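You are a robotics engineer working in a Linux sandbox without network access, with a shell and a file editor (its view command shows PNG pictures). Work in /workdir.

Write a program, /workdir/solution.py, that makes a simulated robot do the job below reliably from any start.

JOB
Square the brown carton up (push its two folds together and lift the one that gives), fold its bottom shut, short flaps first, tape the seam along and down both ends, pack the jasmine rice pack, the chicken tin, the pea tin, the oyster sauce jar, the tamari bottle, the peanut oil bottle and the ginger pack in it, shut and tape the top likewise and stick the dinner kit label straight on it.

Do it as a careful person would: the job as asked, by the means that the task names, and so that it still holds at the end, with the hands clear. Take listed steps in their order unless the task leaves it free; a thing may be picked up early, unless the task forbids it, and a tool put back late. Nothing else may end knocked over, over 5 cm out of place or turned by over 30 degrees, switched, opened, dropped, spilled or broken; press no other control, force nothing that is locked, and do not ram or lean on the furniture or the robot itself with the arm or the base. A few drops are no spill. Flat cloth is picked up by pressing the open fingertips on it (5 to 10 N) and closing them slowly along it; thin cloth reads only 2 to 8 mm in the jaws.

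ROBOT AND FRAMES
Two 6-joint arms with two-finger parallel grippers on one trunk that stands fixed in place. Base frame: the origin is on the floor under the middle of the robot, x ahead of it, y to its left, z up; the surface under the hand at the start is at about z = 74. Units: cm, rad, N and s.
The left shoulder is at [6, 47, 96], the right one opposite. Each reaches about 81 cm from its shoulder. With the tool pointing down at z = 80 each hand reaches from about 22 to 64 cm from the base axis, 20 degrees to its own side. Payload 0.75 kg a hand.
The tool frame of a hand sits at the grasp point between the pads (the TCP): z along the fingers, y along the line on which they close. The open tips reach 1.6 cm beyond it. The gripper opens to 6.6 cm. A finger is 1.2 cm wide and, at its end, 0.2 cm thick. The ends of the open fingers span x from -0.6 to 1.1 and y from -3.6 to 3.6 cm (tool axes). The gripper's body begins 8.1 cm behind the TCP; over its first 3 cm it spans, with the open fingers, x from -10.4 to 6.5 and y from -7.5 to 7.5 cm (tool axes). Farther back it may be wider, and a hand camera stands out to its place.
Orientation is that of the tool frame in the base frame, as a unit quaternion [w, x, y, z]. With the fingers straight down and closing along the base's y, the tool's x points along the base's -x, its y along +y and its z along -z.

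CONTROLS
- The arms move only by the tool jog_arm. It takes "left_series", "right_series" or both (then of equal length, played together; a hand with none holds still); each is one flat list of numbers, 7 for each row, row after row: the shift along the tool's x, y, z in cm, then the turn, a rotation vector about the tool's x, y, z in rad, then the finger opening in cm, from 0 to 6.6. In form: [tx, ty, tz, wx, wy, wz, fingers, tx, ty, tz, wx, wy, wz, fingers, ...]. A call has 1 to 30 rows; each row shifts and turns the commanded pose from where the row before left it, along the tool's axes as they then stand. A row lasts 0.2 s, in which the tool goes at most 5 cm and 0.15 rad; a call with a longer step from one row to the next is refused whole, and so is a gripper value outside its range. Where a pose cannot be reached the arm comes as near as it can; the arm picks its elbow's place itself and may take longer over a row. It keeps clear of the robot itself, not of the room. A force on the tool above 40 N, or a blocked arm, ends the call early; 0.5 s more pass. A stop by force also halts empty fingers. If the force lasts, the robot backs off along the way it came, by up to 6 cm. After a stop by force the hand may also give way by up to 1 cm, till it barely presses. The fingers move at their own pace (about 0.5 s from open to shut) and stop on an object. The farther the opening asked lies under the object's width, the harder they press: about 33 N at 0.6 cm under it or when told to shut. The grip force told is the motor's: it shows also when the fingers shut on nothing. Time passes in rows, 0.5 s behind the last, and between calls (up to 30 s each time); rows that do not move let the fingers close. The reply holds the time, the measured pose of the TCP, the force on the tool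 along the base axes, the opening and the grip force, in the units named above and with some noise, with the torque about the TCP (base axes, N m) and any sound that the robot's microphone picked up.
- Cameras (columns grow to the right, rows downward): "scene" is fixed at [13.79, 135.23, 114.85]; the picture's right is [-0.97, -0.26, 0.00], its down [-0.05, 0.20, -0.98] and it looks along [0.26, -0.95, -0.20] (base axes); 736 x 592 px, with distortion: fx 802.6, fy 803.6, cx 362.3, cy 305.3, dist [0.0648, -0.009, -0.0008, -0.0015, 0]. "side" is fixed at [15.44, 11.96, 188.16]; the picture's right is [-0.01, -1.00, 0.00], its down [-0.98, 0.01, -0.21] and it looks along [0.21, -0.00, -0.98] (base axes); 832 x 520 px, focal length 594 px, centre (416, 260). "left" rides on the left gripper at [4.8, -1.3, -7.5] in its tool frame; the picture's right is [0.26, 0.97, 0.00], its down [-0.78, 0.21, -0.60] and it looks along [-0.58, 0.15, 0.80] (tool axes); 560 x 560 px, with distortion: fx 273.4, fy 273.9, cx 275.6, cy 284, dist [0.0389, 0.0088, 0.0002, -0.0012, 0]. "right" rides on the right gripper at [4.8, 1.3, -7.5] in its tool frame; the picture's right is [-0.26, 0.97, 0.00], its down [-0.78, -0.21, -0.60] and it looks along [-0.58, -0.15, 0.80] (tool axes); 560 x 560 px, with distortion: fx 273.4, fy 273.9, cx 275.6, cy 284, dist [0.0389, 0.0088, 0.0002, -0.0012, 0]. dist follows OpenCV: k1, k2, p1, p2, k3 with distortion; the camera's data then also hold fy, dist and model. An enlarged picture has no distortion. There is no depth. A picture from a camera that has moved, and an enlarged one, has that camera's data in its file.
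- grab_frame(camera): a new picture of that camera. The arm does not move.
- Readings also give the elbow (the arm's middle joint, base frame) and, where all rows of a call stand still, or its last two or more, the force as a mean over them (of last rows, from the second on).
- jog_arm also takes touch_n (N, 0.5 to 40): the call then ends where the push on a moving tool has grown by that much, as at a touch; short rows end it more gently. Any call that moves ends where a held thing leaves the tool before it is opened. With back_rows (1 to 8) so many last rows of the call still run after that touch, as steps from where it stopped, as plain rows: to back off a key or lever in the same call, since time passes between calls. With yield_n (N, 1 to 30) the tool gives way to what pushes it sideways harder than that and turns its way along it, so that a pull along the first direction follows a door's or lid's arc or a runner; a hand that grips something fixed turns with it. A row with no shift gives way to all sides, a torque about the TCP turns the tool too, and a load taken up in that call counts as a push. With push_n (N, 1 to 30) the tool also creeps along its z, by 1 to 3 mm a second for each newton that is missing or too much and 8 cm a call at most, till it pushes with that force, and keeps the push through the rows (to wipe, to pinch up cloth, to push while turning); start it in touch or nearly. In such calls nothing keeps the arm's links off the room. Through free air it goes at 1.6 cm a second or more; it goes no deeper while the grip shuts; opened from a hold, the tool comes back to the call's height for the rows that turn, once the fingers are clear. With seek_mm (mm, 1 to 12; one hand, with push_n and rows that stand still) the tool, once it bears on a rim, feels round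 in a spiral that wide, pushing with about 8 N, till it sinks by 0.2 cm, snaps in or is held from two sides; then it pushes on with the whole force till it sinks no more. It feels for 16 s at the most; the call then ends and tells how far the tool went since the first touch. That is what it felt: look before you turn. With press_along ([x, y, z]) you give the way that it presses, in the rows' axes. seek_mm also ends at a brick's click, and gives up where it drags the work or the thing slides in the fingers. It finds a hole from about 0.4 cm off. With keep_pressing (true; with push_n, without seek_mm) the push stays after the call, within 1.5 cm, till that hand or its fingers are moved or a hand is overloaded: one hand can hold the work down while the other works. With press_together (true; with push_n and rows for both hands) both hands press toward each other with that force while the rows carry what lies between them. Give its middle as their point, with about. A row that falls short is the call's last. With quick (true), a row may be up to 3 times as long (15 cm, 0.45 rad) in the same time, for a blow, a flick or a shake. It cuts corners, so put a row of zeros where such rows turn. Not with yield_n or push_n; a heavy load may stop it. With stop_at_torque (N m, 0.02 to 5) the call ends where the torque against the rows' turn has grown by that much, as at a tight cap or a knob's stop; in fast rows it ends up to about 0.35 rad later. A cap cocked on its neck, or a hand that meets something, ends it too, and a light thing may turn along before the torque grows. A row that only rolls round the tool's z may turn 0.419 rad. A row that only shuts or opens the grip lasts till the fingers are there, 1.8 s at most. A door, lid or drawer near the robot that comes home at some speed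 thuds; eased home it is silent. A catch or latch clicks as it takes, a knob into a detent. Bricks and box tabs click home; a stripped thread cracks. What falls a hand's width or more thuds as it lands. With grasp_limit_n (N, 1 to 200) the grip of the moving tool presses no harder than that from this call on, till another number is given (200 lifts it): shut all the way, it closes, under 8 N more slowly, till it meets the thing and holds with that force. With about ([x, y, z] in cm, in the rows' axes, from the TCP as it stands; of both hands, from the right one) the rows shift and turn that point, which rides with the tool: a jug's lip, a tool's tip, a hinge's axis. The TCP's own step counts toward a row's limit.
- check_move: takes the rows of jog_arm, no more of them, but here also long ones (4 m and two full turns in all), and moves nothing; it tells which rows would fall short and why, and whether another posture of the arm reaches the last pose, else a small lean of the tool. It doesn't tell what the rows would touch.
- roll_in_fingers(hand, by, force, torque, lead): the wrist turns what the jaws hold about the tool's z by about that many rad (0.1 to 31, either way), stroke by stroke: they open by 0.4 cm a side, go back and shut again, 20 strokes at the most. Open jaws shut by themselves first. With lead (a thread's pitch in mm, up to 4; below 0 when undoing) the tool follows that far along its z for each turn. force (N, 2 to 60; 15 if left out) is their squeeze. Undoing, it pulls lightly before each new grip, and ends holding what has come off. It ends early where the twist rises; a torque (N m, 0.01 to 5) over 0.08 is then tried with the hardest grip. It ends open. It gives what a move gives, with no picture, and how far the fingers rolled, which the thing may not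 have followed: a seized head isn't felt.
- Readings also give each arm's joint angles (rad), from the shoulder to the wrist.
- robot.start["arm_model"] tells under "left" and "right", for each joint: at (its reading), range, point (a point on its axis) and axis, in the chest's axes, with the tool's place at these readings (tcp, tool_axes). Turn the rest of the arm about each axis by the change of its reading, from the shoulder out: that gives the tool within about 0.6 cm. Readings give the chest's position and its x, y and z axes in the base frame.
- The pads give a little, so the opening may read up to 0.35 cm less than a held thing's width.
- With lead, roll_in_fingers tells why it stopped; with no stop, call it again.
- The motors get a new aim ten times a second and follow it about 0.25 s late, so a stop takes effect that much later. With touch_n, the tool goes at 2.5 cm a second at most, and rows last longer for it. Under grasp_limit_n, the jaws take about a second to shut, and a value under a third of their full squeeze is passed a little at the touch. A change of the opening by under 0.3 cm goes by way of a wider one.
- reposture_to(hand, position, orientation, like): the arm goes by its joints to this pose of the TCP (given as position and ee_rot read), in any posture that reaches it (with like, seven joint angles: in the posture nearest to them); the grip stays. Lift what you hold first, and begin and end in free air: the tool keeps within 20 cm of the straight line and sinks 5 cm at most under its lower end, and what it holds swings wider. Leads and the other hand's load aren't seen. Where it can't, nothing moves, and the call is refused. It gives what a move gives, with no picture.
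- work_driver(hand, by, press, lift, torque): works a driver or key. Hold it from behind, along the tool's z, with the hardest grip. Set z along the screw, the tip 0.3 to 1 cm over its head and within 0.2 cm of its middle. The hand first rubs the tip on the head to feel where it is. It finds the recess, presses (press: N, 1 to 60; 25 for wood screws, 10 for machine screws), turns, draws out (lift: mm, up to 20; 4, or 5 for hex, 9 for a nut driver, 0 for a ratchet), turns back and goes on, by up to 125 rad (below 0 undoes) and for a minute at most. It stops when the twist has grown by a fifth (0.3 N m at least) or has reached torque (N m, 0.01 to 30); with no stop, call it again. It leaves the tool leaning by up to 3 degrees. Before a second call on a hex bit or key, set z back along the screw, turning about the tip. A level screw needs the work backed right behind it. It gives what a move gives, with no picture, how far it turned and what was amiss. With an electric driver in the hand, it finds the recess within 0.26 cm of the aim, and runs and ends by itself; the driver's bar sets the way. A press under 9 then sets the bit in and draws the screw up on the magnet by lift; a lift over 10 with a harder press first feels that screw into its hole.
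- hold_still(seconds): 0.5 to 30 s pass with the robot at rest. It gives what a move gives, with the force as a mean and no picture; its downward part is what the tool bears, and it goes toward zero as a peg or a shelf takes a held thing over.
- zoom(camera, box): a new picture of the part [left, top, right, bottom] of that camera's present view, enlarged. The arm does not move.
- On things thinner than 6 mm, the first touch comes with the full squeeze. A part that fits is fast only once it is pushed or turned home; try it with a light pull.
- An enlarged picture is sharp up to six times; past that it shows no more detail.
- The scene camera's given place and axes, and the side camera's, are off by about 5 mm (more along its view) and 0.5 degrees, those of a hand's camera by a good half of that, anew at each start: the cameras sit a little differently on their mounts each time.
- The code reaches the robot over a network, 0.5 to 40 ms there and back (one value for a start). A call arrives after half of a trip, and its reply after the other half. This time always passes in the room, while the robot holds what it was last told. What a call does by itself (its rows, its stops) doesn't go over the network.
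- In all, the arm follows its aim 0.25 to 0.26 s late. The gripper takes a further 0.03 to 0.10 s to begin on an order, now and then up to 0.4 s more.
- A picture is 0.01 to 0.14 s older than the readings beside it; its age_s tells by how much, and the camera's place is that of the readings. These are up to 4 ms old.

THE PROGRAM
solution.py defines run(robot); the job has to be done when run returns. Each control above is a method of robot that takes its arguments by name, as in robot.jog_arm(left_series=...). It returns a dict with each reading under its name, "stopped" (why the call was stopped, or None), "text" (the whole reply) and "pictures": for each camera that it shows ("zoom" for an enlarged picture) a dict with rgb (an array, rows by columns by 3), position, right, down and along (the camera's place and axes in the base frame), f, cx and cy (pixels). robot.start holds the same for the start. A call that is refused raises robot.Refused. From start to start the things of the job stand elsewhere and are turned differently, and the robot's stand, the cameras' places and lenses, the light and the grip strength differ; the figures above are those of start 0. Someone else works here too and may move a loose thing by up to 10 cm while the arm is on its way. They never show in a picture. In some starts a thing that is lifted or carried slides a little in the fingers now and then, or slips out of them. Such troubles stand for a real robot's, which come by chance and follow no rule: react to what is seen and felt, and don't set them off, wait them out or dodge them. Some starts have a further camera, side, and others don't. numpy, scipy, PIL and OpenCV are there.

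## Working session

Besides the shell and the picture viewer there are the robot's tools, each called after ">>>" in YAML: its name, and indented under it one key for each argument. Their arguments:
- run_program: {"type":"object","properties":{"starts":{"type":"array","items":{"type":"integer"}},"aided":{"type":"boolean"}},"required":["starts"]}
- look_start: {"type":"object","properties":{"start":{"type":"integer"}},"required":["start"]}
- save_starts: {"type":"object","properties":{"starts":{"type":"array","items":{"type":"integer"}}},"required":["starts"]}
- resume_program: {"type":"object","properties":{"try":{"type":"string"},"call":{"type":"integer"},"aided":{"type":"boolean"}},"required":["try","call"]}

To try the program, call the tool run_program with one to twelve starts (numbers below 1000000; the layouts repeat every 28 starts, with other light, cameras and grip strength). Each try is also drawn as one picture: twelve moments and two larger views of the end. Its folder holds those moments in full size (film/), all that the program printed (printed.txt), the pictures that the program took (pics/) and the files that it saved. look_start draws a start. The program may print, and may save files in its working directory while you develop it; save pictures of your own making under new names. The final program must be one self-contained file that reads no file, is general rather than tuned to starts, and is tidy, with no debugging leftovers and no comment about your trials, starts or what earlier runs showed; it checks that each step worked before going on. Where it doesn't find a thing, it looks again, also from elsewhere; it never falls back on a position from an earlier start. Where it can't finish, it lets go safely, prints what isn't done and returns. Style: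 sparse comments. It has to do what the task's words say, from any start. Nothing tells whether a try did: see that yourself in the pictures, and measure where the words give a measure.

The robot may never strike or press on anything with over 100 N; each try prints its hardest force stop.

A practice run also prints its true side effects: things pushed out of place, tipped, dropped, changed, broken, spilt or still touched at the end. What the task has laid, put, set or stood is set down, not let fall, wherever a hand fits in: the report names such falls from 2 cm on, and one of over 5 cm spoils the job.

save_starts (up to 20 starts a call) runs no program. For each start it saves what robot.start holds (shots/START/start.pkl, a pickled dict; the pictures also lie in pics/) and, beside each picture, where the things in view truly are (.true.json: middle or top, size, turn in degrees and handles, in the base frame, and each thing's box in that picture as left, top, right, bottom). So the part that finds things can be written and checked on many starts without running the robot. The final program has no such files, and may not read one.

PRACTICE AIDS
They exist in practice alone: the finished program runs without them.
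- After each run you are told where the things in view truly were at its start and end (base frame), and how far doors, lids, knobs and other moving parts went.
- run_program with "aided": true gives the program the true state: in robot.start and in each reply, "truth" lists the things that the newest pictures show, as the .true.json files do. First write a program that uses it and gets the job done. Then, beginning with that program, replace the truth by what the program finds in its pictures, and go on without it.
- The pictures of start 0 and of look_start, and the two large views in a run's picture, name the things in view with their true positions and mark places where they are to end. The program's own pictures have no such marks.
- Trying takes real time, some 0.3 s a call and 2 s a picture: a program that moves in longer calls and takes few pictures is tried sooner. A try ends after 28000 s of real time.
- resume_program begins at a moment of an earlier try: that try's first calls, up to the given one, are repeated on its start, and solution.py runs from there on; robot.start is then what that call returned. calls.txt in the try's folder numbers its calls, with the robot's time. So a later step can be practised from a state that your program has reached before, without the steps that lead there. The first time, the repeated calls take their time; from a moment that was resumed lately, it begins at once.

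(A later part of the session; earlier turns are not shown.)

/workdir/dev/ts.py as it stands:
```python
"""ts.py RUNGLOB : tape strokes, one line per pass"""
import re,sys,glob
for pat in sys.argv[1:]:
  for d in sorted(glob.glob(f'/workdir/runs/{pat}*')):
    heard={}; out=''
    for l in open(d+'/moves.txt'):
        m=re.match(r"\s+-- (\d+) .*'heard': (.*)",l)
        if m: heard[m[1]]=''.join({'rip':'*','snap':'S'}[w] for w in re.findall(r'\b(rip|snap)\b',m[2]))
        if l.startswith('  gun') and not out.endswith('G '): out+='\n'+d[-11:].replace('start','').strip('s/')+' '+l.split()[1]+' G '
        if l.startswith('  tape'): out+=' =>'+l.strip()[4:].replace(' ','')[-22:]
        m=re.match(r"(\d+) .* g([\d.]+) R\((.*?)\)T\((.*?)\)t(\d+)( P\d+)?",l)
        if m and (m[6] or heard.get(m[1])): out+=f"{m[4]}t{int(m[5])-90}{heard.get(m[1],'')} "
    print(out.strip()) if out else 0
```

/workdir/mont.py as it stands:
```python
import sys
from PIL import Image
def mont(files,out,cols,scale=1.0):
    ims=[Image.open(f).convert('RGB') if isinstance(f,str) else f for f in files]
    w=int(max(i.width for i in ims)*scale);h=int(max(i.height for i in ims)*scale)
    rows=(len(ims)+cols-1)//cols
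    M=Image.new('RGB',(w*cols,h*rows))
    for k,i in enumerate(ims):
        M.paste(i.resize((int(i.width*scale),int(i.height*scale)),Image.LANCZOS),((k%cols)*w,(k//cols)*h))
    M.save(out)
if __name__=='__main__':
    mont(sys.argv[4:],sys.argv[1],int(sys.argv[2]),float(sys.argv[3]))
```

```bash
cd /workdir; for s in 13 19 1; do echo == $s; grep -E "spread_flaps|shut_top" -A1 runs/074_start$s/moves.txt | grep -v "^--" | cut -c1-250 | sed -E 's/ (bb|fb|lb|rb)=[0-9]+//g; s/F\[[^]]*\]//g; s/ g[0-9.]+//g' | sed -n '6,22p'; done
```

```text
== 13
369 665.0 spread_flaps:1539 | l (31.1,5.1,92.6) e(0.2,-0.0,0.1)  | r (46.1,-6.7,91.7) e(-0.1,-0.0,-0.9)  S=92 bt=-67 ft=-68 lt=-72 rt=-65 C(42.9,6.4,79.7) y-34 t90
# m11 call 370 t 666 real 2550 spread the top flaps
499 869.0 shut_top:1562 measure:1072 look:971 | l (37.7,14.5,118.9) e(0.2,0.0,-0.3)  S=92 bt=-67 ft=-68 lt=-72 rt=-65 C(42.9,6.4,79.7) y-34 t90
  measure 501 sup 0.95/177 at(38.1,-0.3) y-35 S88 [-65, -69, -74, -67] err(0.1,-0.2,0.1)-1 | S=92 bt=-67 ft=-68 lt=-72 rt=-65
502 875.5 shut_top:1566 | l (41.3,7.6,102.2) e(0.0,0.0,0.0)  S=92 bt=-67 ft=-68 lt=-72 rt=-65 C(42.9,6.4,79.7) y-34 t90
503 877.7 shut_top:1566 | l (21.3,12.9,90.3) e(-0.2,-0.0,0.7)  S=92 bt=-67 ft=-68 lt=-72 C(42.9,6.4,79.7) y-34 t90
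504 881.6 shut_top:1566 | r (54.8,-13.5,89.9) e(0.1,0.2,0.2)  S=92 lt=-72 rt=-65 C(42.9,6.4,79.7) y-34 t90
505 885.4 shut_top:1567 | l (34.3,3.0,87.4) e(-0.1,-0.2,1.1)  | r (42.3,-4.1,86.7) e(0.4,-0.1,0.4)  S=92 bt=-67 lt=-72 rt=86 C(42.8,6.5,79.7) y-34 t90
506 886.6 shut_top:1569 | l (34.2,8.3,95.2) e(-0.2,-0.1,0.6)  S=92 bt=-67 lt=-72 rt=86 C(42.8,6.5,79.7) y-34 t90
507 887.7 shut_top:1570 | l (34.1,8.4,95.2) e(-0.3,0.0,0.6)  S=92 bt=-67 lt=-72 rt=87 C(42.8,6.5,79.7) y-34 t90
508 891.1 shut_top:1571 | l (41.2,3.6,86.4) e(0.2,-0.2,1.5)  | r (40.0,-7.2,85.7) e(0.1,0.3,0.2)  S=92 bt=-67 ft=-68 rt=95 C(42.8,6.5,79.7) y-35 t90
509 892.8 shut_top:1573 | r (32.3,-16.8,94.9) e(-0.0,-0.0,-0.4)  S=92 bt=-67 ft=-68 rt=91 C(42.8,6.5,79.7) y-35 t90
510 895.4 shut_top:1575 fold_long:1557 | r (29.5,-18.2,93.5) e(0.0,0.0,-0.2)  S=92 bt=-67 ft=-68 rt=92 C(42.8,6.5,79.7) y-35 t90
511 899.8 shut_top:1575 fold_long:1558 | r (38.3,-5.2,86.8) e(0.2,0.4,0.7)  S=92 bt=87 ft=-68 rt=92 C(42.8,6.5,79.7) y-35 t90
512 900.9 shut_top:1576 | l (41.0,3.9,94.1) e(-0.0,0.0,0.5)  S=92 bt=88 ft=-68 rt=90 C(42.8,6.5,79.7) y-35 t90
513 902.3 shut_top:1577 fold_long:1557 | l (46.8,17.4,94.1) e(0.0,-0.2,0.5)  S=92 bt=88 ft=-68 rt=90 C(42.8,6.5,79.7) y-35 t90
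514 906.4 shut_top:1577 fold_long:1558 | l (37.9,4.3,88.0) e(-0.3,-0.7,1.9)  S=92 bt=90 ft=80 rt=90 C(42.8,6.4,79.7) y-35 t90
== 19
337 602.6 spread_flaps:1539 | l (31.2,4.7,92.5) e(-0.0,-0.1,-0.1)  | r (46.7,-6.8,91.7) e(-0.1,-0.1,-0.8)  S=92 bt=-71 ft=-68 lt=-71 rt=-67 C(43.3,5.9,79.7) y-33 t90
# m11 call 338 t 604 real 2509 spread the top flaps
488 823.0 shut_top:1562 measure:1072 look:971 | l (37.4,14.6,119.8) e(-0.4,0.3,0.6)  S=92 bt=-71 ft=-68 lt=-71 rt=-67 C(43.3,5.9,79.7) y-33 t90
  measure 490 sup 0.94/173 at(38.4,-0.5) y-32 S88 [-70, -69, -72, -72] err(-0.3,0.3,0.1)1 | S=92 bt=-71 ft=-68 lt=-71 rt=-67
492 831.8 shut_top:1566 | l (21.6,12.3,90.1) e(0.3,0.2,0.5)  S=92 bt=-71 ft=-68 lt=-71 C(43.3,5.9,79.7) y-33 t90
493 835.8 shut_top:1566 | r (55.4,-13.3,89.6) e(-0.1,-0.2,0.0)  S=92 lt=-71 rt=-67 C(43.3,5.9,79.7) y-33 t90
494 839.5 shut_top:1567 | l (34.6,3.1,87.4) e(0.1,0.2,1.2)  | r (42.8,-4.5,86.5) e(0.5,-0.5,0.2)  S=92 lt=-58 rt=92 C(43.2,6.0,79.7) y-33 t90
495 840.6 shut_top:1569 | l (34.2,8.2,95.1) e(-0.2,0.1,0.5)  S=92 bt=-71 lt=-58 rt=92 C(43.2,6.0,79.7) y-33 t90
496 842.6 shut_top:1570 | l (34.2,8.2,95.2) e(-0.2,0.1,0.6)  S=92 bt=-71 lt=-58 rt=93 C(43.2,6.0,79.7) y-33 t90
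497 845.9 shut_top:1571 | l (41.2,3.9,86.4) e(0.0,0.1,1.5)  | r (40.5,-7.5,85.5) e(-0.0,0.1,-0.0)  S=92 bt=-71 ft=-68 rt=101 C(43.2,5.9,79.7) y-33 t90
498 847.4 shut_top:1573 | r (33.2,-17.0,94.9) e(-0.0,0.2,-0.4)  S=92 bt=-71 ft=-68 rt=90 C(43.2,5.9,79.7) y-33 t90
499 849.8 shut_top:1575 fold_long:1557 | r (30.5,-19.0,93.2) e(-0.0,-0.3,-0.4)  S=92 bt=-71 ft=-68 rt=90 C(43.2,5.9,79.7) y-33 t90
500 853.9 shut_top:1575 fold_long:1558 | r (38.8,-5.5,86.9) e(0.2,0.3,0.8)  S=92 bt=90 ft=-68 rt=91 C(43.2,5.9,79.7) y-33 t90
501 855.0 shut_top:1576 | l (41.1,4.1,94.3) e(-0.1,0.3,0.7)  S=92 bt=90 ft=-68 rt=90 C(43.2,5.9,79.7) y-33 t90
502 856.4 shut_top:1577 fold_long:1557 | l (46.3,17.8,94.5) e(-0.0,0.1,0.8)  S=92 bt=90 ft=-68 rt=90 C(43.3,5.9,79.7) y-33 t90
503 860.5 shut_top:1577 fold_long:1558 | l (38.0,4.4,87.9) e(-0.1,-0.4,1.8)  S=92 bt=90 ft=79 rt=90 C(43.3,5.9,79.7) y-33 t90
504 861.8 shut_top:1578 hold_seam:1454 | l (39.2,10.2,96.2) e(-0.0,0.4,0.2)  S=92 bt=90 ft=21 rt=90 C(43.3,5.9,79.7) y-33 t90
== 1
375 667.3 spread_flaps:1539 | l (31.6,5.3,92.7) e(0.1,0.0,0.2)  | r (46.3,-7.1,91.6) e(-0.3,-0.3,-1.0)  S=92 bt=-69 ft=-67 lt=-70 rt=-67 C(43.9,6.1,79.7) y-35 t90
# m11 call 376 t 668 real 2883 spread the top flaps
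524 874.4 shut_top:1562 measure:1072 look:971 | l (37.9,14.1,119.3) e(0.1,-0.1,0.1)  S=92 bt=-69 ft=-67 lt=-70 rt=-67 C(43.9,6.1,79.7) y-35 t90
  measure 526 sup 0.93/178 at(38.3,-0.7) y-35 S88 [-69, -67, -72, -69] err(-0.6,-0.3,0.1)-0 | S=92 bt=-69 ft=-67 lt=-70 rt=-67
528 883.1 shut_top:1566 | l (21.7,12.7,90.0) e(-0.2,-0.1,0.4)  S=92 bt=-69 ft=-67 lt=-70 C(43.9,6.1,79.7) y-35 t90
529 887.0 shut_top:1566 | r (54.5,-14.2,89.5) e(-0.3,0.0,-0.1)  S=92 lt=-70 rt=-67 C(43.9,6.1,79.7) y-35 t90
530 890.8 shut_top:1567 | l (34.5,2.8,86.8) e(-0.1,-0.1,0.6)  | r (42.3,-4.4,86.5) e(0.2,-0.1,0.2)  S=92 bt=-69 lt=88 rt=88 C(43.8,6.0,79.7) y-34 t90
531 891.9 shut_top:1569 | l (34.7,8.0,94.6) e(-0.1,-0.1,-0.0)  S=92 bt=-69 lt=29 rt=89 C(43.8,6.0,79.7) y-34 t90
532 893.0 shut_top:1570 | l (34.6,8.2,94.5) e(-0.2,0.1,-0.0)  S=92 bt=-69 lt=29 rt=90 C(43.8,6.0,79.7) y-34 t90
533 896.5 shut_top:1571 | l (41.3,3.2,85.6) e(0.0,-0.3,0.6)  | r (40.0,-7.6,85.6) e(-0.1,0.2,0.1)  S=92 bt=-69 ft=-67 lt=98 rt=98 C(43.8,6.0,79.7) y-34 t90
534 898.0 shut_top:1573 | r (32.2,-16.9,94.7) e(-0.1,0.1,-0.6)  S=92 bt=-69 ft=-67 lt=98 rt=98 C(43.8,6.0,79.7) y-34 t90
535 900.5 shut_top:1575 fold_long:1557 | r (29.3,-18.4,93.4) e(-0.2,0.0,-0.3)  S=92 bt=-69 ft=-66 lt=98 rt=98 C(43.8,6.0,79.7) y-34 t90
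536 904.7 shut_top:1575 fold_long:1558 | r (38.2,-5.5,86.8) e(-0.0,0.5,0.7)  S=92 bt=89 ft=-66 lt=98 rt=98 C(43.8,6.0,79.7) y-34 t90
537 905.8 shut_top:1576 | l (41.3,3.7,93.3) e(0.0,0.2,-0.3)  S=92 bt=90 ft=-66 lt=90 rt=90 C(43.8,6.0,79.7) y-34 t90
538 907.1 shut_top:1577 fold_long:1557 | l (47.1,16.9,93.4) e(-0.1,-0.2,-0.2)  S=92 bt=90 ft=-66 lt=90 rt=90 C(43.8,6.0,79.7) y-34 t90
539 911.2 shut_top:1577 fold_long:1558 | l (38.4,3.9,87.2) e(-0.1,-0.7,1.1)  S=92 bt=90 ft=87 lt=90 rt=90 C(43.8,6.0,79.7) y-34 t90
540 912.5 shut_top:1578 hold_seam:1454 | l (39.6,9.5,95.5) e(0.2,-0.0,-0.5)  S=92 bt=90 ft=30 lt=90 rt=90 C(43.8,6.0,79.7) y-34 t90
```

```bash
cd /workdir; python3 mont.py v/a.jpg 3 1 runs/074_start12/v_0224_carton.jpg runs/074_start12/v_0245_carton.jpg runs/074_start11/v_0200_carton.jpg $(ls runs/074_start13/v_05*_carton.jpg | sed -n 2p) $(ls runs/074_start19/v_05*_carton.jpg | sed -n 1p) $(ls runs/074_start1/v_05*_carton.jpg | sed -n 2p); grep -h "fold_short_flap:1437" runs/07[34]*/moves.txt | grep "| r" | cut -c40-200
```

```text
lap:1437 | r (48.2,-4.3,91.1) e(-0.6,0.5,0.7) F[-13, -8, 2] g0.0  S=89 lb=154 rb=87 C(44.2,6.1,87.6) y144 t90
lap:1437 | r (48.0,-4.1,90.9) e(-0.5,0.6,0.5) F[-13, -8, 0] g0.0  S=92 lb=147 rb=93 C(43.6,5.4,87.6) y145 t90
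lap:1437 | r (47.7,-3.4,91.2) e(-0.7,0.8,0.8) F[-12, -5, 2] g0.01  S=92 lb=147 rb=97 C(44.6,6.2,87.6) y140 t90
lap:1437 | r (50.4,-3.8,94.6) e(0.6,0.6,4.2) F[-11, -10, 17] g0.0  S=88 lb=61 rb=93 C(45.6,5.4,87.6) y144 t90
lap:1437 | r (48.2,-3.2,91.1) e(-0.6,0.8,0.7) F[-12, -8, 1] g0.0  S=92 lb=144 rb=93 C(43.6,6.4,87.7) y145 t90
lap:1437 | r (49.6,-3.7,91.2) e(-0.3,0.6,0.8) F[-13, -8, 1] g0.0  S=91 lb=155 rb=93 C(44.6,5.4,87.6) y144 t90
lap:1437 | r (48.8,-3.6,91.9) e(-0.5,0.9,1.4) F[-2, 5, 6] g0.03  S=92 lb=146 rb=90 C(44.1,6.6,87.6) y146 t90
lap:1437 | r (48.6,-3.6,91.0) e(-0.5,0.7,0.5) F[-13, -7, 1] g0.0  S=92 lb=153 rb=93 C(44.2,5.9,87.6) y144 t90
lap:1437 | r (48.1,-3.9,91.0) e(-0.6,0.5,0.6) F[-14, -8, 1] g0.01  S=92 lb=152 rb=93 C(44.2,5.7,87.6) y143 t90
lap:1437 | r (48.0,-3.7,90.7) e(-0.5,0.8,0.3) F[-12, -6, 1] g0.0  S=92 lb=149 rb=93 C(43.7,5.8,87.6) y145 t90
lap:1437 | r (48.1,-3.9,90.9) e(-0.6,0.5,0.5) F[-12, -7, 0] g0.0  S=92 lb=151 rb=93 C(44.0,6.1,87.6) y146 t90
lap:1437 | r (47.9,-3.4,91.1) e(-0.6,0.9,0.6) F[-11, -6, 2] g0.0  S=89 lb=151 rb=91 C(43.9,5.6,87.6) y143 t90
```

View /workdir/v/a.jpg

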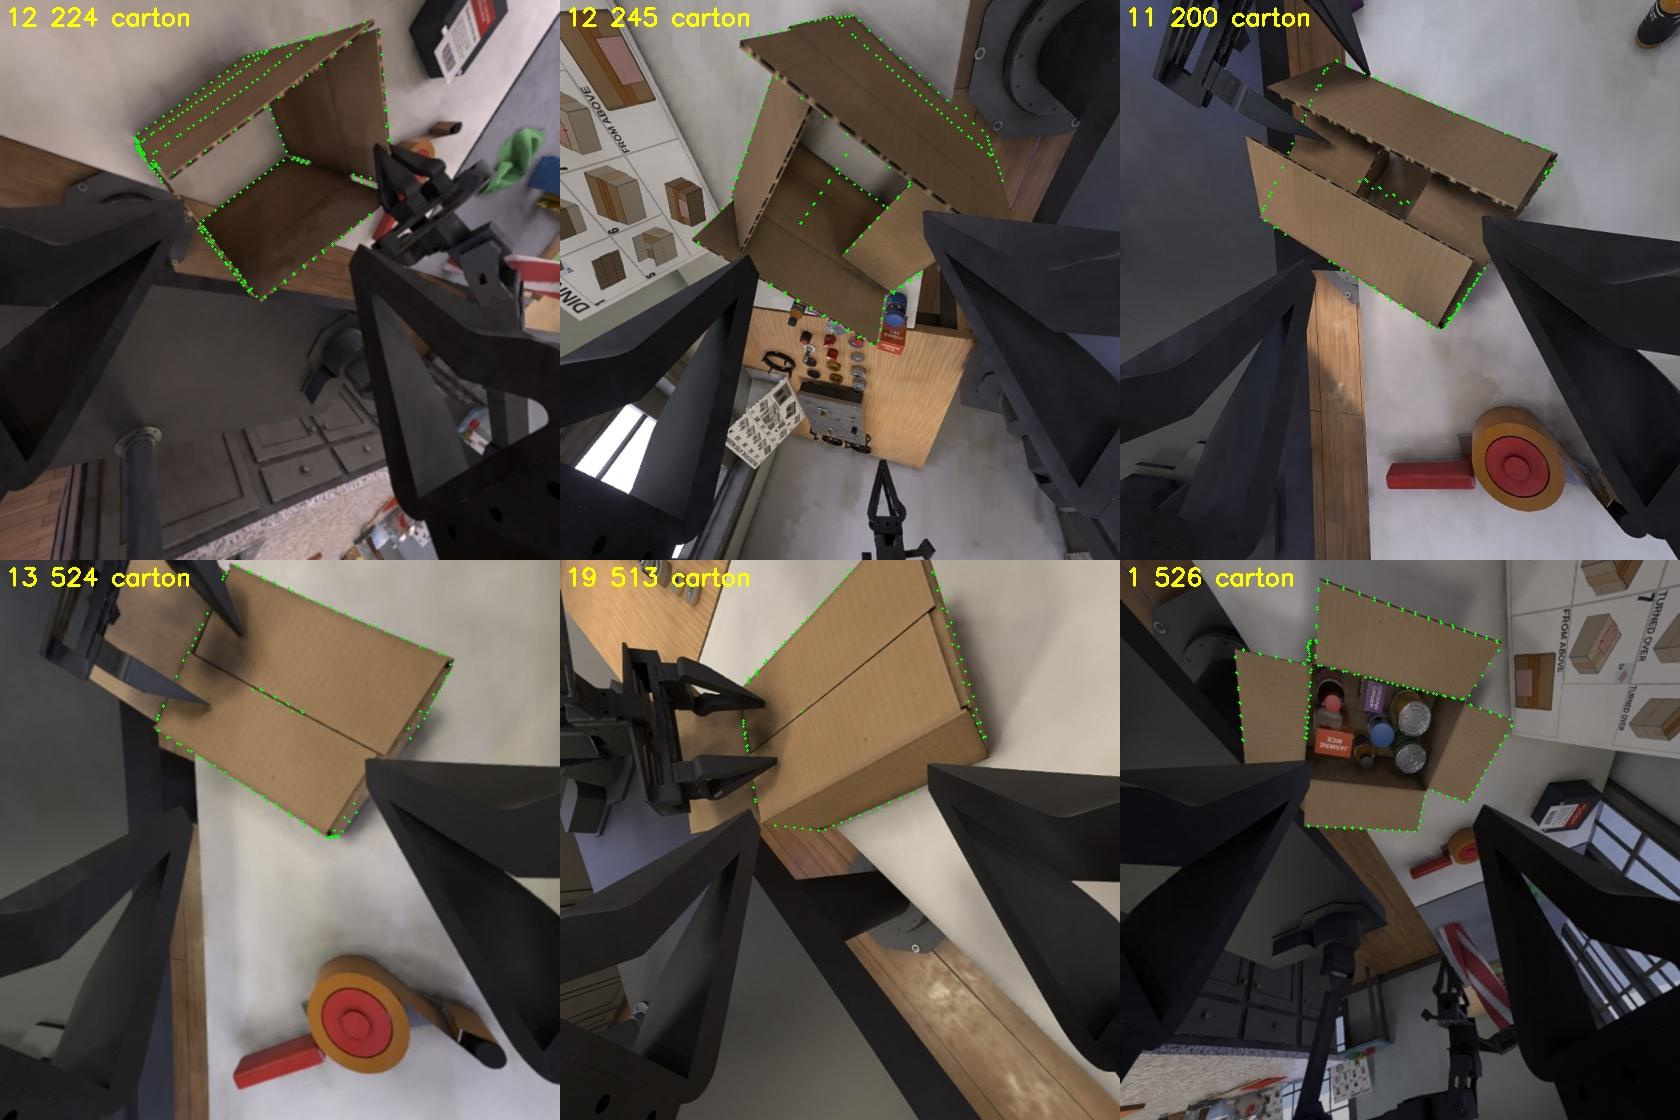

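```bash
cd /workdir; grep -E "measure" runs/074_start25/log.txt | tail -6 | cut -c1-200; python3 dev/ts.py 074; cat src/f_groceries.py
```

```text
  measure 540 sup 0.71/84 at(38.7,-0.9) y-34 S88 [90, 90, 90, 90] err(-0.5,-0.3,0.1)-1 | S=92 bt=90 ft=90 lb=90 lt=-72
  measure 602 sup 0.72/118 at(38.5,-0.9) y-33 S87 [90, 90, 90, 90] err(-0.6,-0.4,0.1)0 | S=92 bt=90 ft=90 lt=-72 rt=90
  measure 618 sup 0.76/124 at(38.9,-0.7) y-33 S89 [90, 90, 90, 90] err(-0.3,-0.1,0.1)0 | S=92 bt=90 ft=90 lb=90 lt=-72
  measure 680 sup 0.77/119 at(38.6,-0.6) y-32 S87 [90, 90, 90, 90] err(-0.4,-0.4,0.1)0 | S=92 bt=90 ft=90 lt=-72 rt=90
  measure 696 sup 0.74/124 at(38.9,-0.5) y-32 S89 [90, 90, 90, 90] err(-0.2,-0.2,0.1)-0 | S=92 bt=90 ft=90 lb=90 lt=-72
  measure 758 sup 0.81/120 at(38.6,-0.4) y-32 S88 [90, 90, 90, 90] err(-0.3,-0.2,0.1)0 | S=92 bt=90 ft=90 lt=-72 rt=90
074_1 267 G 12.7,-0.8,-3.6t2* 12.9,-0.4,-3.8t1 12.8,-0.5,-3.8t1 12.8,-0.3,-3.8t1 12.8,-0.1,-3.0t0 12.7,-0.2,-2.0t1 
074_1 281 G 12.7,-1.3,-3.8t1 12.8,-1.6,-4.6t1 12.8,-1.7,-4.3t2 12.8,-1.4,-4.5t1 12.7,-0.8,-3.1t0 12.7,-0.7,-2.0t0 15.4,0.5,0.4t2* 
074_1 292 G 12.8,0.2,-3.8t2* 12.8,0.0,-4.2t1 12.8,-0.0,-4.1t1 12.8,0.2,-4.0t1 12.8,0.5,-2.9t1* 12.7,0.8,-1.3t1* 
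074_1 303 G 10.3,-0.4,1.4t0 10.4,-0.3,1.4t0* 10.2,-0.4,1.4t0 7.8,-0.5,1.3t0* 3.4,-0.7,1.3t0* -0.4,-0.9,1.3t-1* -4.7,-1.1,1.4t-1* -7.8,-1.0,1.3t-1* -9.8,-1.3,1.4t-1* -12.3,-1.0,-1.9t-1 -12.3,-0.8,-1.9t-1* -12.3,-1.0,-2.1t-1 -12.4,-0.9,-2.1t1 -12.3,-1.1,-3.7t0* -12.4,-1.1,-5.0t-1 -19.8,-0.4,5.0t1S  =>347[1.0,1.0,1.0]
074_1 562 G 12.6,-0.3,-4.0t2* 12.6,-0.5,-4.1t2 12.5,-0.4,-4.1t2 12.6,-0.3,-4.1t2 12.6,-0.4,-3.8t1* 12.6,-0.5,-2.9t1 
074_1 576 G 10.0,-0.3,1.4t0* 10.0,-0.4,1.3t0 9.8,-0.6,1.3t-1 8.1,-0.9,1.3t-1* 3.2,-0.7,1.4t-1* -1.0,-0.4,1.3t-1* -5.3,-0.7,1.3t-1** -8.2,-0.4,1.4t-1* -10.1,-0.0,1.4t-1* -12.6,-0.9,-2.3t-1* -12.6,-0.9,-2.4t-1 -12.8,-1.1,-2.6t-1 -12.7,-1.1,-3.1t-2 -12.5,-0.9,-3.8t-1* -12.5,-1.0,-5.0t-2 -20.0,0.8,4.2t2S  =>620[1.0,1.0,1.0]
074_10 237 G 12.8,-0.5,-4.5t1* 12.7,-0.4,-4.2t1 12.7,-0.5,-4.1t1 12.6,-0.1,-2.9t1* 12.7,-0.1,-2.2t1 12.7,0.1,-0.9t1* 10.5,0.2,3.4t0* 
074_10 251 G 11.1,-0.4,1.5t1 11.1,-0.4,1.4t0 11.0,-0.6,1.3t0 8.9,-0.4,1.4t0* 4.8,-0.6,1.4t-1* 0.6,-0.4,1.4t0* -3.5,-0.7,1.4t0* -6.3,-1.0,1.4t-1* -8.4,-0.9,1.4t-1* -12.5,-0.6,-1.6t-1* -12.4,-0.6,-1.5t-1 -12.4,-0.9,-2.0t-1* -12.4,-1.0,-2.3t0 -12.4,-0.8,-3.0t0 -12.4,-0.8,-4.3t0* -18.7,-0.6,5.0t-1S  =>294[1.0,1.0,1.0]
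074_10 517 G 12.4,-0.6,-3.5t2* 12.5,-0.7,-3.9t2 12.4,-0.5,-3.8t1 12.4,-0.6,-3.7t1 12.4,-0.3,-2.2t1 12.4,-0.3,-1.1t1* 
074_10 531 G 9.8,-0.6,1.3t1* 9.7,-0.6,1.4t0 9.8,-0.6,1.3t0 7.6,-1.0,1.4t0* 3.2,-0.8,1.4t0* -0.8,-0.6,1.3t0* -5.2,-0.6,1.3t0* -7.9,-0.2,1.4t0* -10.3,0.2,1.3t0* -12.8,-0.2,-2.2t0* -12.7,-0.3,-2.3t0 -12.7,-0.4,-2.4t1 -12.8,-0.5,-2.8t0 -12.7,-0.4,-3.5t0 -12.7,-0.5,-4.7t0* -20.6,0.4,4.5t1S  =>575[1.0,0.89,1.0]
074_11 213 G
074_13 284 G 11.7,-0.3,-3.7t2* 11.6,-0.4,-3.6t1* 11.5,-0.2,-3.8t1 11.6,-0.5,-3.9t1 11.6,-0.3,-3.8t0 11.5,-0.1,-2.7t0* 7.8,-0.2,3.5t-1* 
074_13 298 G 8.3,-0.5,1.4t1 8.4,-0.6,1.4t1 8.2,-0.7,1.4t0 5.9,-0.9,1.4t0* 1.6,-0.8,1.3t0* -2.5,-0.8,1.3t0* -6.5,-1.0,1.3t0* -9.6,-1.2,1.3t0* -11.9,-0.7,1.4t0* -13.7,-0.8,-1.9t-1 -13.6,-0.8,-1.7t0* -13.5,-0.9,-1.7t0 -13.5,-1.0,-1.6t1 -13.6,-0.9,-3.2t0* -13.6,-1.0,-4.6t0* -20.2,-0.5,4.4t-1S  =>341[1.0,1.0,1.0]
074_13 537 G 12.7,-0.2,-3.4t0* 12.7,-0.2,-3.6t0 12.9,-0.3,-3.7t0 12.9,-0.1,-3.8t-1 12.8,0.0,-3.0t-1 12.8,-0.1,-2.0t-1 14.8,0.6,2.1t0* 
074_13 551 G 12.7,-1.0,-3.5t-1* 12.8,-1.0,-3.7t-1 12.8,-1.1,-3.8t-1 12.8,-1.0,-3.7t-1 12.7,-0.9,-2.7t-2 12.7,-0.8,-1.0t-2* 
074_13 562 G 9.3,-0.3,1.4t0* 9.2,-0.5,1.4t0 9.4,-0.4,1.4t0 7.1,-0.5,1.4t-1* 2.6,-0.4,1.4t0* -1.6,-0.4,1.4t0** -5.7,-0.6,1.3t-1* -8.3,-0.2,1.4t0* -10.6,-0.4,1.3t0* -13.9,0.1,0.2t3* -13.0,-1.1,-3.4t1* -13.0,-1.1,-3.3t1 -13.0,-1.1,-3.3t1 -13.0,-1.2,-3.3t1 -13.2,-0.9,-3.6t0 -13.6,-0.8,-5.2t0* -19.5,-0.1,4.1t-1S  =>606[1.0,0.89,0.0]
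074_13 626 G 12.5,-0.5,-3.7t-2* 12.5,-0.3,-3.8t-2 12.5,-0.4,-3.8t-2 12.5,-0.4,-3.8t-2* 12.5,-0.1,-2.7t-2 12.5,-0.0,-1.8t-2* 
074_13 640 G 9.6,-0.4,1.4t0* 9.5,-0.6,1.3t0 9.6,-0.6,1.4t-1 7.0,-0.8,1.4t-1* 2.8,-0.5,1.3t-1* -1.5,-0.5,1.4t-1* -5.6,-0.3,1.4t0** -8.3,0.1,1.4t0* -10.5,-0.1,1.4t-1* -13.0,-0.6,-2.5t3* -13.1,-0.5,-3.2t3 -13.1,-0.9,-3.1t3 -13.1,-0.7,-3.1t2 -13.2,-0.5,-3.6t2 -13.4,-0.6,-4.9t1* -19.2,0.1,3.9t0S  =>684[1.0,1.0,0.0]
074_13 704 G 12.6,-0.6,-3.8t-2* 12.6,-0.5,-4.0t-2 12.5,-0.5,-3.8t-1 12.6,-0.4,-4.0t-2 12.7,-0.3,-2.8t-2* 12.6,-0.1,-1.8t-2* 
074_13 718 G 10.1,-0.7,1.4t0 10.0,-0.8,1.3t0* 9.8,-0.9,1.4t-1 7.2,-0.9,1.4t-1* 3.0,-0.6,1.3t-1* -1.2,-0.8,1.4t-1* -5.2,-0.7,1.3t0** -8.3,-0.3,1.3t0* -10.1,-0.4,1.3t0* -12.9,-0.6,-1.4t3* -13.0,-1.1,-2.4t2* -13.0,-1.0,-2.2t2 -12.9,-1.0,-2.2t2 -13.2,-1.1,-3.5t1 -13.3,-1.1,-4.2t1* -19.0,-0.1,4.4t0S  =>762[1.0,1.0,0.0]
074_14 243 G 12.7,-0.5,-4.2t1* 12.6,-0.4,-4.1t1 12.7,-0.3,-4.1t2 12.6,-0.4,-3.9t2 12.6,-0.4,-2.4t2* 12.6,-0.4,-1.7t2 
074_14 257 G 10.7,-0.1,1.4t3* 10.5,-0.2,1.4t3 10.2,-0.6,1.3t2 8.6,-1.3,1.4t0* 4.2,-1.3,1.3t-1* -0.0,-1.8,1.4t-2 -3.9,-1.9,1.3t-1 -7.1,-1.8,1.3t-1S -9.2,-1.9,1.3t-1 -12.5,-1.8,-3.8t0 -12.5,-1.8,-3.7t1 -12.3,-1.9,-3.5t1 -12.3,-2.2,-3.6t2 -12.2,-2.3,-4.3t2 -12.4,-2.5,-5.7t1 -12.4,-3.2,-2.7t2 -12.3,-3.1,-2.5t2 -12.4,-3.2,-2.7t1 -12.3,-2.9,-2.8t2 -12.2,-2.8,-4.1t2 -12.3,-2.8,-5.4t2 -12.4,-1.5,-2.8t1* -12.3,-1.6,-2.7t2 -12.3,-1.7,-2.6t2 -12.3,-1.8,-2.7t4 -12.4,-1.8,-4.2t2* -12.3,-1.6,-5.5t3 -19.8,-0.8,3.8t2S  =>314[0.44,1.0,0.78]
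074_14 334 G
074_15 252 G 12.7,-0.3,-4.3t1* 12.6,-0.5,-4.2t1 12.6,-0.5,-4.0t1 12.6,-0.5,-3.9t1 12.6,-0.4,-2.5t1* 12.5,-0.3,-2.1t1 
074_15 266 G
074_17 268 G 12.6,-0.4,-3.3t1* 12.7,-0.5,-3.5t1 12.7,0.0,-3.4t2 12.8,-0.3,-3.5t1 12.8,-0.1,-3.1t1 12.8,0.1,-1.3t1* 
074_17 282 G 9.9,-0.5,1.4t1* 10.0,-0.6,1.4t1 10.1,-0.6,1.4t1 7.5,-0.7,1.4t0* 3.1,-0.9,1.4t-1* -0.9,-1.0,1.4t-1* -5.2,-1.1,1.4t-1* -8.3,-1.4,1.4t-1* -10.2,-0.8,1.4t-1* -12.5,-0.8,-2.4t0 -12.3,-1.0,-2.2t0* -12.3,-1.0,-2.2t1 -12.3,-1.2,-2.5t1 -12.5,-1.5,-4.2t1* -12.4,-1.4,-4.9t1 -19.2,-0.0,5.0t2S  =>324[1.0,0.78,1.0]
074_17 521 G 12.5,-0.6,-3.5t1* 12.4,-0.7,-3.5t1 12.4,-0.7,-3.5t1 12.5,-0.6,-3.4t1 12.4,-0.7,-2.8t1 12.5,-0.3,-1.8t1* 
074_17 535 G 9.6,-0.5,1.4t1* 9.4,-0.6,1.4t0 9.4,-0.7,1.4t0 7.1,-0.7,1.4t0* 2.6,-1.0,1.4t-1* -1.4,-0.6,1.4t-1* -5.5,-0.8,1.3t-1** -8.6,-0.8,1.3t-1* -10.4,-0.3,1.3t0* -12.9,-1.1,-2.3t0 -12.8,-1.1,-2.4t1* -12.8,-1.0,-2.6t1 -12.8,-1.1,-2.5t1 -12.7,-1.0,-3.7t1* -12.7,-1.3,-4.9t0 -19.3,0.4,4.8t2S  =>578[1.0,0.89,1.0]
074_19 252 G 12.8,-0.3,-3.9t2* 12.8,-0.4,-4.0t2 12.9,-0.4,-4.0t2 12.7,-0.5,-3.2t1* 12.7,-0.5,-2.4t1 12.6,-0.2,-1.2t2* 
074_19 266 G 10.4,-0.4,1.5t0 10.4,-0.4,1.3t0* 10.3,-0.6,1.3t0 8.1,-0.5,1.3t-1* 3.7,-0.7,1.4t-1* -0.4,-0.7,1.4t-1** -4.1,-0.9,1.3t-1* -7.3,-1.0,1.3t-1* -9.2,-0.8,1.3t-1 -14.2,-0.1,3.0t-1* -12.5,-0.3,-1.8t-2 -12.6,-0.4,-1.8t-1* -12.5,-0.4,-1.7t-1 -12.5,-0.4,-1.9t0 -12.6,-0.4,-3.3t0 -12.6,-0.5,-4.9t0* -18.9,-0.2,4.6t-1S  =>309[1.0,1.0,1.0]
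074_19 526 G 12.6,-0.3,-4.1t2* 12.6,-0.6,-4.3t2 12.6,-0.6,-4.2t2 12.6,-0.6,-3.7t1* 12.6,-0.2,-2.8t1 12.5,0.0,-1.5t1* 
074_19 540 G 10.6,-0.4,1.4t0* 10.5,-0.3,1.3t0 10.6,-0.5,1.3t0 8.0,-0.7,1.4t-1* 3.7,-0.5,1.4t-1* -0.2,-0.2,1.3t0* -4.5,-0.5,1.3t-1* -7.5,-0.2,1.4t0* -9.5,0.2,1.3t0* -11.9,0.4,1.1t0* -11.6,0.2,1.3t0 -9.1,-0.2,1.3t-1 -7.6,-0.2,1.3t-2* -7.0,0.3,1.3t-1 -6.5,0.6,1.5t0 -17.5,0.3,4.0t-1** 38.6,-14.8,15.1t5S  =>585[1.0,1.0,0.0]
074_19 605 G 12.6,-0.4,-4.3t2* 12.6,-0.5,-4.1t2 12.6,-0.5,-4.3t1 12.7,-0.5,-3.9t1 12.6,-0.2,-2.4t1* 12.6,-0.3,-1.7t2* 
074_19 619 G 10.3,-0.7,1.4t-1* 10.3,-0.5,1.4t-1 10.3,-0.5,1.4t-1 8.1,-0.8,1.3t-2* 3.7,-0.7,1.3t-1* -0.2,-0.9,1.4t-1* -4.5,-0.6,1.3t-1* -7.5,-1.1,1.3t-1* -9.6,-0.6,1.3t-1* -13.1,-0.1,-0.1t0* -12.7,-0.4,0.3t0* -9.4,-1.0,1.5t-2 -8.2,-0.9,1.4t-3* -7.5,-0.8,1.5t-2 -6.8,-0.5,1.4t-1* -17.6,-0.4,4.1t-2* 38.7,-16.1,15.4t3S  =>663[1.0,1.0,0.0]
074_19 683 G 12.8,-0.4,-3.4t1* 12.7,-0.7,-3.6t1 12.8,-0.7,-3.7t1 12.8,-0.3,-3.6t0 12.7,-0.5,-2.3t1 12.8,-0.4,-0.8t1* 
074_19 697 G 10.9,-0.3,1.3t-1* 10.9,-0.2,1.4t-1 10.8,-0.3,1.4t-1 8.5,-0.6,1.4t-1* 4.2,-0.7,1.3t-1* 0.4,-0.6,1.3t-1* -3.8,-0.6,1.4t-1* -7.1,-1.0,1.4t-1* -9.0,-0.5,1.3t-1* -11.9,-0.1,0.9t0* -11.7,-0.1,1.0t0 -11.6,-0.1,1.1t0 -8.6,-0.5,1.3t-1* -7.3,-0.3,1.4t-2 -6.8,-0.2,1.4t-1* -17.2,-0.8,4.8t-2* 39.2,-16.3,15.4t2S  =>741[1.0,1.0,0.0]
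074_24 252 G 12.7,-0.2,-3.9t2* 12.7,-0.2,-3.9t2 12.7,-0.3,-3.9t2 12.7,-0.1,-3.7t2 12.6,-0.1,-1.5t2* 12.5,0.1,-0.6t2 
074_24 266 G 10.3,-0.2,1.5t0* 10.7,-0.3,1.3t0 10.7,-0.3,1.3t0 8.6,-0.6,1.4t0* 4.0,-0.5,1.4t0* 0.0,-0.4,1.4t0* -4.0,-0.4,1.3t-1** -7.0,-0.6,1.4t-1* -9.1,-0.5,1.3t-1* -13.7,0.1,3.2t0* -12.6,-0.4,-1.9t-2* -12.5,-0.4,-1.8t-2* -12.6,-0.4,-1.9t-2 -12.5,-0.4,-1.8t-1 -12.6,-0.4,-2.5t-1 -12.6,-0.5,-4.2t-1* -18.4,0.4,4.5t0S  =>309[1.0,1.0,1.0]
074_24 504 G 12.5,-0.1,-3.5t2* 12.5,-0.2,-3.8t2 12.6,-0.3,-3.7t2 12.6,-0.4,-3.6t2 12.6,-0.2,-2.8t1 12.5,0.2,-1.3t2* 
074_24 518 G 10.1,-0.3,1.4t0* 9.9,-0.4,1.3t0 9.7,-0.5,1.3t0 7.1,-0.6,1.4t-1* 3.0,-0.4,1.4t0* -1.1,-0.4,1.4t0* -4.9,-0.2,1.3t-1* -7.9,-0.2,1.3t-1* -10.1,-0.1,1.3t0* -12.8,-0.0,-2.3t-1* -12.6,-0.1,-2.2t-1 -12.7,-0.1,-2.6t-1 -12.6,-0.1,-2.8t-1 -12.7,-0.3,-3.9t-1* -12.5,-0.4,-4.9t-2 -18.6,0.8,4.8t0S  =>561[1.0,0.89,1.0]
074_25 279 G 12.6,0.7,-3.9t2* 12.7,0.6,-3.9t2 12.6,0.6,-3.9t2 12.5,0.4,-3.2t2* 12.5,0.4,-2.2t2 12.5,0.8,-1.0t2* 
074_25 293 G 10.3,-0.1,1.5t0* 9.9,-0.4,1.3t0 9.9,-0.4,1.3t0 7.7,-0.5,1.3t0* 3.4,-0.3,1.4t-1* -0.7,-0.5,1.4t-1* -4.5,-0.9,1.3t-1* -7.5,-1.0,1.3t-1* -9.8,-1.0,1.4t-1* -12.5,-0.9,-1.9t-1* -12.6,-1.0,-2.2t0 -12.5,-1.1,-2.0t0 -12.7,-1.3,-2.4t1 -12.6,-1.1,-3.2t1 -12.6,-1.4,-4.5t0* -19.4,-0.9,5.3t0S  =>337[1.0,1.0,1.0]
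074_25 553 G 12.5,-0.4,-4.1t3* 12.5,-0.4,-4.1t3 12.6,-0.5,-4.2t3 12.6,-0.4,-4.0t2 12.5,-0.2,-2.6t2* 12.6,-0.2,-1.4t2* 
074_25 567 G 10.4,-0.7,1.3t0* 10.4,-0.4,1.4t0 10.6,-0.4,1.4t0 8.0,-0.9,1.3t-1* 3.9,-0.4,1.4t0* -0.2,-0.2,1.4t-1* -4.2,-0.6,1.3t-1* -7.3,-0.5,1.3t-1* -9.4,0.2,1.4t0* -11.7,-0.1,1.2t0 -11.8,-0.1,1.1t0 -9.2,-0.4,1.4t-1 -8.2,-0.5,1.5t-2* -7.5,0.1,1.5t-1 -6.9,0.1,1.5t-1* -17.1,0.0,4.7t-1*  =>611[1.0,1.0,0.0]
074_25 631 G 12.6,-0.3,-4.1t4* 12.6,-0.2,-4.2t4 12.6,-0.4,-4.1t3 12.7,-0.3,-4.0t3 12.6,-0.0,-2.6t3* 12.6,0.1,-1.6t3* 
074_25 645 G 10.8,-0.1,1.4t0* 10.8,-0.1,1.3t0 10.8,-0.3,1.3t0 8.3,-0.3,1.4t0* 4.1,-0.3,1.4t0* -0.2,-0.5,1.3t0** -4.0,-0.6,1.4t0* -7.0,-0.7,1.4t0* -9.1,-0.3,1.4t0* -11.8,-0.3,1.1t0 -10.9,-0.2,1.4t-1 -8.9,-0.7,1.3t-2* -8.1,-0.6,1.4t-2 -6.7,-0.2,1.5t-2* -6.2,-0.0,1.4t-1 -16.7,0.2,4.5t1*  =>689[1.0,1.0,0.0]
074_25 709 G 12.5,-0.1,-4.5t3* 12.5,-0.3,-4.6t3 12.5,-0.2,-4.5t3 12.6,-0.2,-4.4t3 12.6,-0.3,-3.4t3* 12.6,-0.4,-1.8t3* 
074_25 723 G 10.4,-0.3,1.4t0* 10.4,-0.0,1.3t0 10.3,-0.3,1.4t0 8.3,-0.7,1.3t-1* 3.5,-0.4,1.3t-1* -0.3,-0.3,1.3t-1* -4.3,-0.4,1.4t-1* -7.2,-0.5,1.4t-1* -9.4,-0.2,1.4t-1* -11.1,-0.2,1.5t-1 -9.3,-0.3,1.5t-2 -8.6,-0.3,1.5t-2* -7.5,-0.7,1.3t-3 -6.1,-0.3,1.3t-3* -5.4,-0.1,1.3t-2 -16.6,-0.4,4.2t-2**  =>767[1.0,1.0,0.0]
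074_27 253 G 12.8,-0.6,-3.8t1* 12.7,-0.6,-3.7t1 12.8,-0.5,-3.8t1 12.7,-0.6,-3.6t0 12.7,-0.3,-2.4t0 12.7,-0.1,-0.7t1* 
074_27 267 G 9.7,-0.8,1.5t-1* 9.5,-0.9,1.4t-1 9.4,-0.8,1.4t-1 7.6,-0.8,1.3t-1* 2.9,-0.7,1.3t-2* -1.2,-0.8,1.4t-1* -4.9,-1.0,1.4t-1* -7.8,-1.3,1.4t-2* -10.4,-1.3,1.4t-2* -12.4,-1.0,-2.6t-1 -12.3,-1.1,-2.4t0 -12.4,-1.1,-2.0t0* -12.5,-1.3,-2.1t1 -12.4,-1.3,-3.2t0 -12.3,-1.5,-4.8t0* -19.0,-0.2,4.8t1S  =>310[1.0,0.78,1.0]
074_27 586 G 12.5,-0.6,-4.0t1* 12.5,-0.7,-4.1t1 12.5,-0.8,-4.2t1 12.4,-0.7,-3.9t0 12.5,-0.6,-2.9t0* 12.4,-0.5,-1.7t1* 
074_27 600 G 9.3,-0.3,1.3t-1* 9.4,-0.4,1.4t-1* 9.3,-0.5,1.3t-1 7.0,-0.7,1.4t-1* 2.6,-0.4,1.3t-1* -1.4,-0.2,1.4t-1* -5.7,-0.3,1.3t-1** -8.7,-0.3,1.3t-1* -11.0,0.2,1.4t-1 -12.8,-0.1,-2.8t-2* -12.8,-0.1,-2.8t-2 -12.8,-0.2,-2.9t-2 -12.7,-0.1,-3.1t-2 -12.6,-0.2,-4.1t-2* -12.6,-0.3,-5.2t-2 -19.4,1.0,4.2t1S  =>643[1.0,1.0,1.0]
# ---- Groceries ----

SLOTS = ((-7, -2.1, 0), (6.3, 3.1, 0), (7, -3.4, 0), (1.6, -0.6, 0), (-7.3, 3.8, 0), (-0.9, -5, 0), (-1.3, 4.6, 90))


def slot(cell, thing, carton):
    x, y, yaw = SLOTS[cell.groceries.index(thing)]
    return carton.frame @ spot(x, y, -5.1, yaw)


def holds(arm, thing, frame, obstacles, slack=2, rise=5):
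    """For each tilt and width of grip, the room that it leaves round a thing and the best tool pose."""
    best = {}
    for tilt, azimuth in itertools.product(range(0, 90 if thing.fallen else 41, 8), range(0, 360, 10 if thing.round else 90)):
        T = frame @ turn(Z, azimuth) @ tip((0.8 * sin(tilt), 0, thing.height - min(1.9, 0.66 * thing.head[0])), lean(tilt, X), -X)
        width = thing.head[1 - azimuth // 90 % 2]
        spare = 59.7 - max(stretch(arm.side, shift(0, 0, z) @ T) for z in (0, rise))
        for q in postures(arm.side, T)[:1] if spare > 0 else []:
            gap = clearance(hand_parts(T, min(OPEN, width + slack)), obstacles + FURNITURE) + 0.5
            room = min(2, spare, gap, 10 * ease(q), 10 * q[4] - 2, 1.5 * (OPEN - width)) - tilt / 200 - abs(q[5]) / 20
            if room > best.get((tilt, width), [-1])[0]:
                best[tilt, width] = room, T
    return best


def common(here, there):
    """The room, the width and the two tool poses of the best grip that suits two places."""
    options = [(min(here[key][0], there[key][0]), key[1], here[key][1], there[key][1]) for key in here if key in there]
    return max(options, key=lambda option: option[0], default=(-1, None, None, None))


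def pick(cell, arm, thing, there):
    """Takes a grocery up in a grip that suits its destination; returns the tool pose for that."""
    for _ in range(5):
        room, width, T, end = common(holds(arm, thing, thing.frame, cell.loose(thing)), there)
        require(room > -0.3, f'the {thing.name} cannot be grasped')
        grasp, hover = inv(thing.frame) @ T, shift(0, 0, 2) @ T @ shift(0, 0, -7)
        arm.grip = OPEN
        arm.reach(arm.within_reach(hover), shift(0, 0, 3) @ T, T)
        if cell.sight(thing, arm) < 1.5:
            arm.move(shift(0, 0, 5) @ thing.frame @ grasp, shift(0, 0, 3) @ thing.frame @ grasp, speed=12)
            if cell.sight(thing, arm) < 1:
                arm.grip = min(OPEN, width + 2)
                arm.correct()
                arm.move(shift(0, 0, 2.4) @ thing.frame @ grasp, thing.frame @ grasp, speed=5)
                arm.clasp(width, thing.name)
                arm.carry(thing, 1.2)
                end = end @ pose(arm.lag @ arm.goal[:3, :3] * (1, 0, 1))
                arm.slide(0, 0, 5, speed=10)
                return end
    raise Trouble(f'the {thing.name} does not stay in its place')


def place(arm, T, rise):
    arm.reach(shift(0, 0, rise) @ T, T)
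    arm.slide(0, 0, -2, speed=8)
    arm.correct()
    arm.move(shift(0, 0, 0.15) @ T, speed=7)
    arm.carry()
    arm.fingers(arm.gap + 0.9)
    arm.slide(0, 0, rise, speed=10)


def slot_holds(cell, thing, carton):
    earlier = cell.groceries[:cell.groceries.index(thing)]
    inside = [part for other in earlier for part in other.shape(slot(cell, other, carton))]
    options = holds(cell.left, thing, slot(cell, thing, carton), carton.parts() + inside, 0.7, 13)
    most = common(options, options)[0]
    return {key: (room + max(0, 1.1 - most), T) for key, (room, T) in options.items() if room > min(0.5, most - 0.35)}


def free_spots(cell, thing, avoid, rest):
    """Places on the table for a grocery, from the left edge inward."""
    others, rated, foot = cell.loose(thing, cell.carton), [], thing.parts()[0]
    radius = thing.height / 2 if rest[2, 2] < 0.5 else foot.half[0] if foot.curved else 0.9 * norm(foot.half[:2])
    for x, y in itertools.product(np.arange(cell.front + 4.5, 62, 1.5), np.arange(min(cell.edge - 4, 54), -15, -1.5)):
        body = [drum(shift(x, y, TABLE), radius, 0, thing.height, None)]
        gap = clearance(body, others)
        if gap > 1.3 and clearance(body, avoid) > 0:
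            rated.append((2 * min(gap, 2.5) + y / 3 - x / 12, x, y))
    return [shift(x, y, TABLE) for _, x, y in sorted(rated, reverse=True)]


def set_aside(cell, arm, thing, avoid, onward=None, rest=np.eye(4)):
    """Puts a grocery on a free spot from which the left hand can take it on; False if there is none."""
    obstacles = cell.loose(thing)
    here = holds(arm, thing, thing.frame, obstacles)
    spots = free_spots(cell, thing, avoid, rest)
    for need in (0.8, 0):
        for ground in spots if common(here, here)[0] > need else []:
            outward = bearing(ground[:3, 3] - SHOULDER['left'])
            for frame in [ground @ turn(Z, outward + yaw) @ rest for yaw in ((0,) if thing.round else (0, 45, 90, -45))]:
                there = holds(arm, thing, frame, obstacles)
                later = there if arm is cell.left else holds(cell.left, thing, frame, obstacles)
                if min(common(here, there)[0], common(later, onward or later)[0]) > need:
                    cell.other(arm).park()
                    place(arm, pick(cell, arm, thing, there), 5)
                    return True
    return False


def make_handy(cell, thing, carton, avoid):
    """Moves a grocery that is in the way or cannot be packed from where it stands; False while that is still so."""
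    onward = slot_holds(cell, thing, carton)
    if clearance(thing.parts(), avoid) > 0 and common(holds(cell.left, thing, thing.frame, cell.loose(thing)), onward)[0] > 0.45:
        return True
    return set_aside(cell, cell.left, thing, avoid, onward)


def hand_over(cell, thing):
    here = holds(cell.left, thing, thing.frame, [])
    return common(here, here)[0] <= 0 and set_aside(cell, cell.right, thing, cell.carton.parts())


def stand_again(cell, thing):
    """Stands a fallen grocery up, if need be after laying it where that can be done."""
    for _ in range(3):
        if thing.fallen:
            moves = itertools.product((np.eye(4), *thing.sides), cell.arms)
            require(any(set_aside(cell, arm, thing, cell.carton.parts(), None, rest) for rest, arm in moves), f'the {thing.name} lies out of reach')


def pack(cell, thing):
    cell.right.park()
    cell.measure(cell.left, 1, 8)
    if not make_handy(cell, thing, cell.carton, cell.carton.parts()):
        hand_over(cell, thing)
        raise Trouble(f'the {thing.name} stands out of reach')
    place(cell.left, pick(cell, cell.left, thing, slot_holds(cell, thing, cell.carton)), 13)
```

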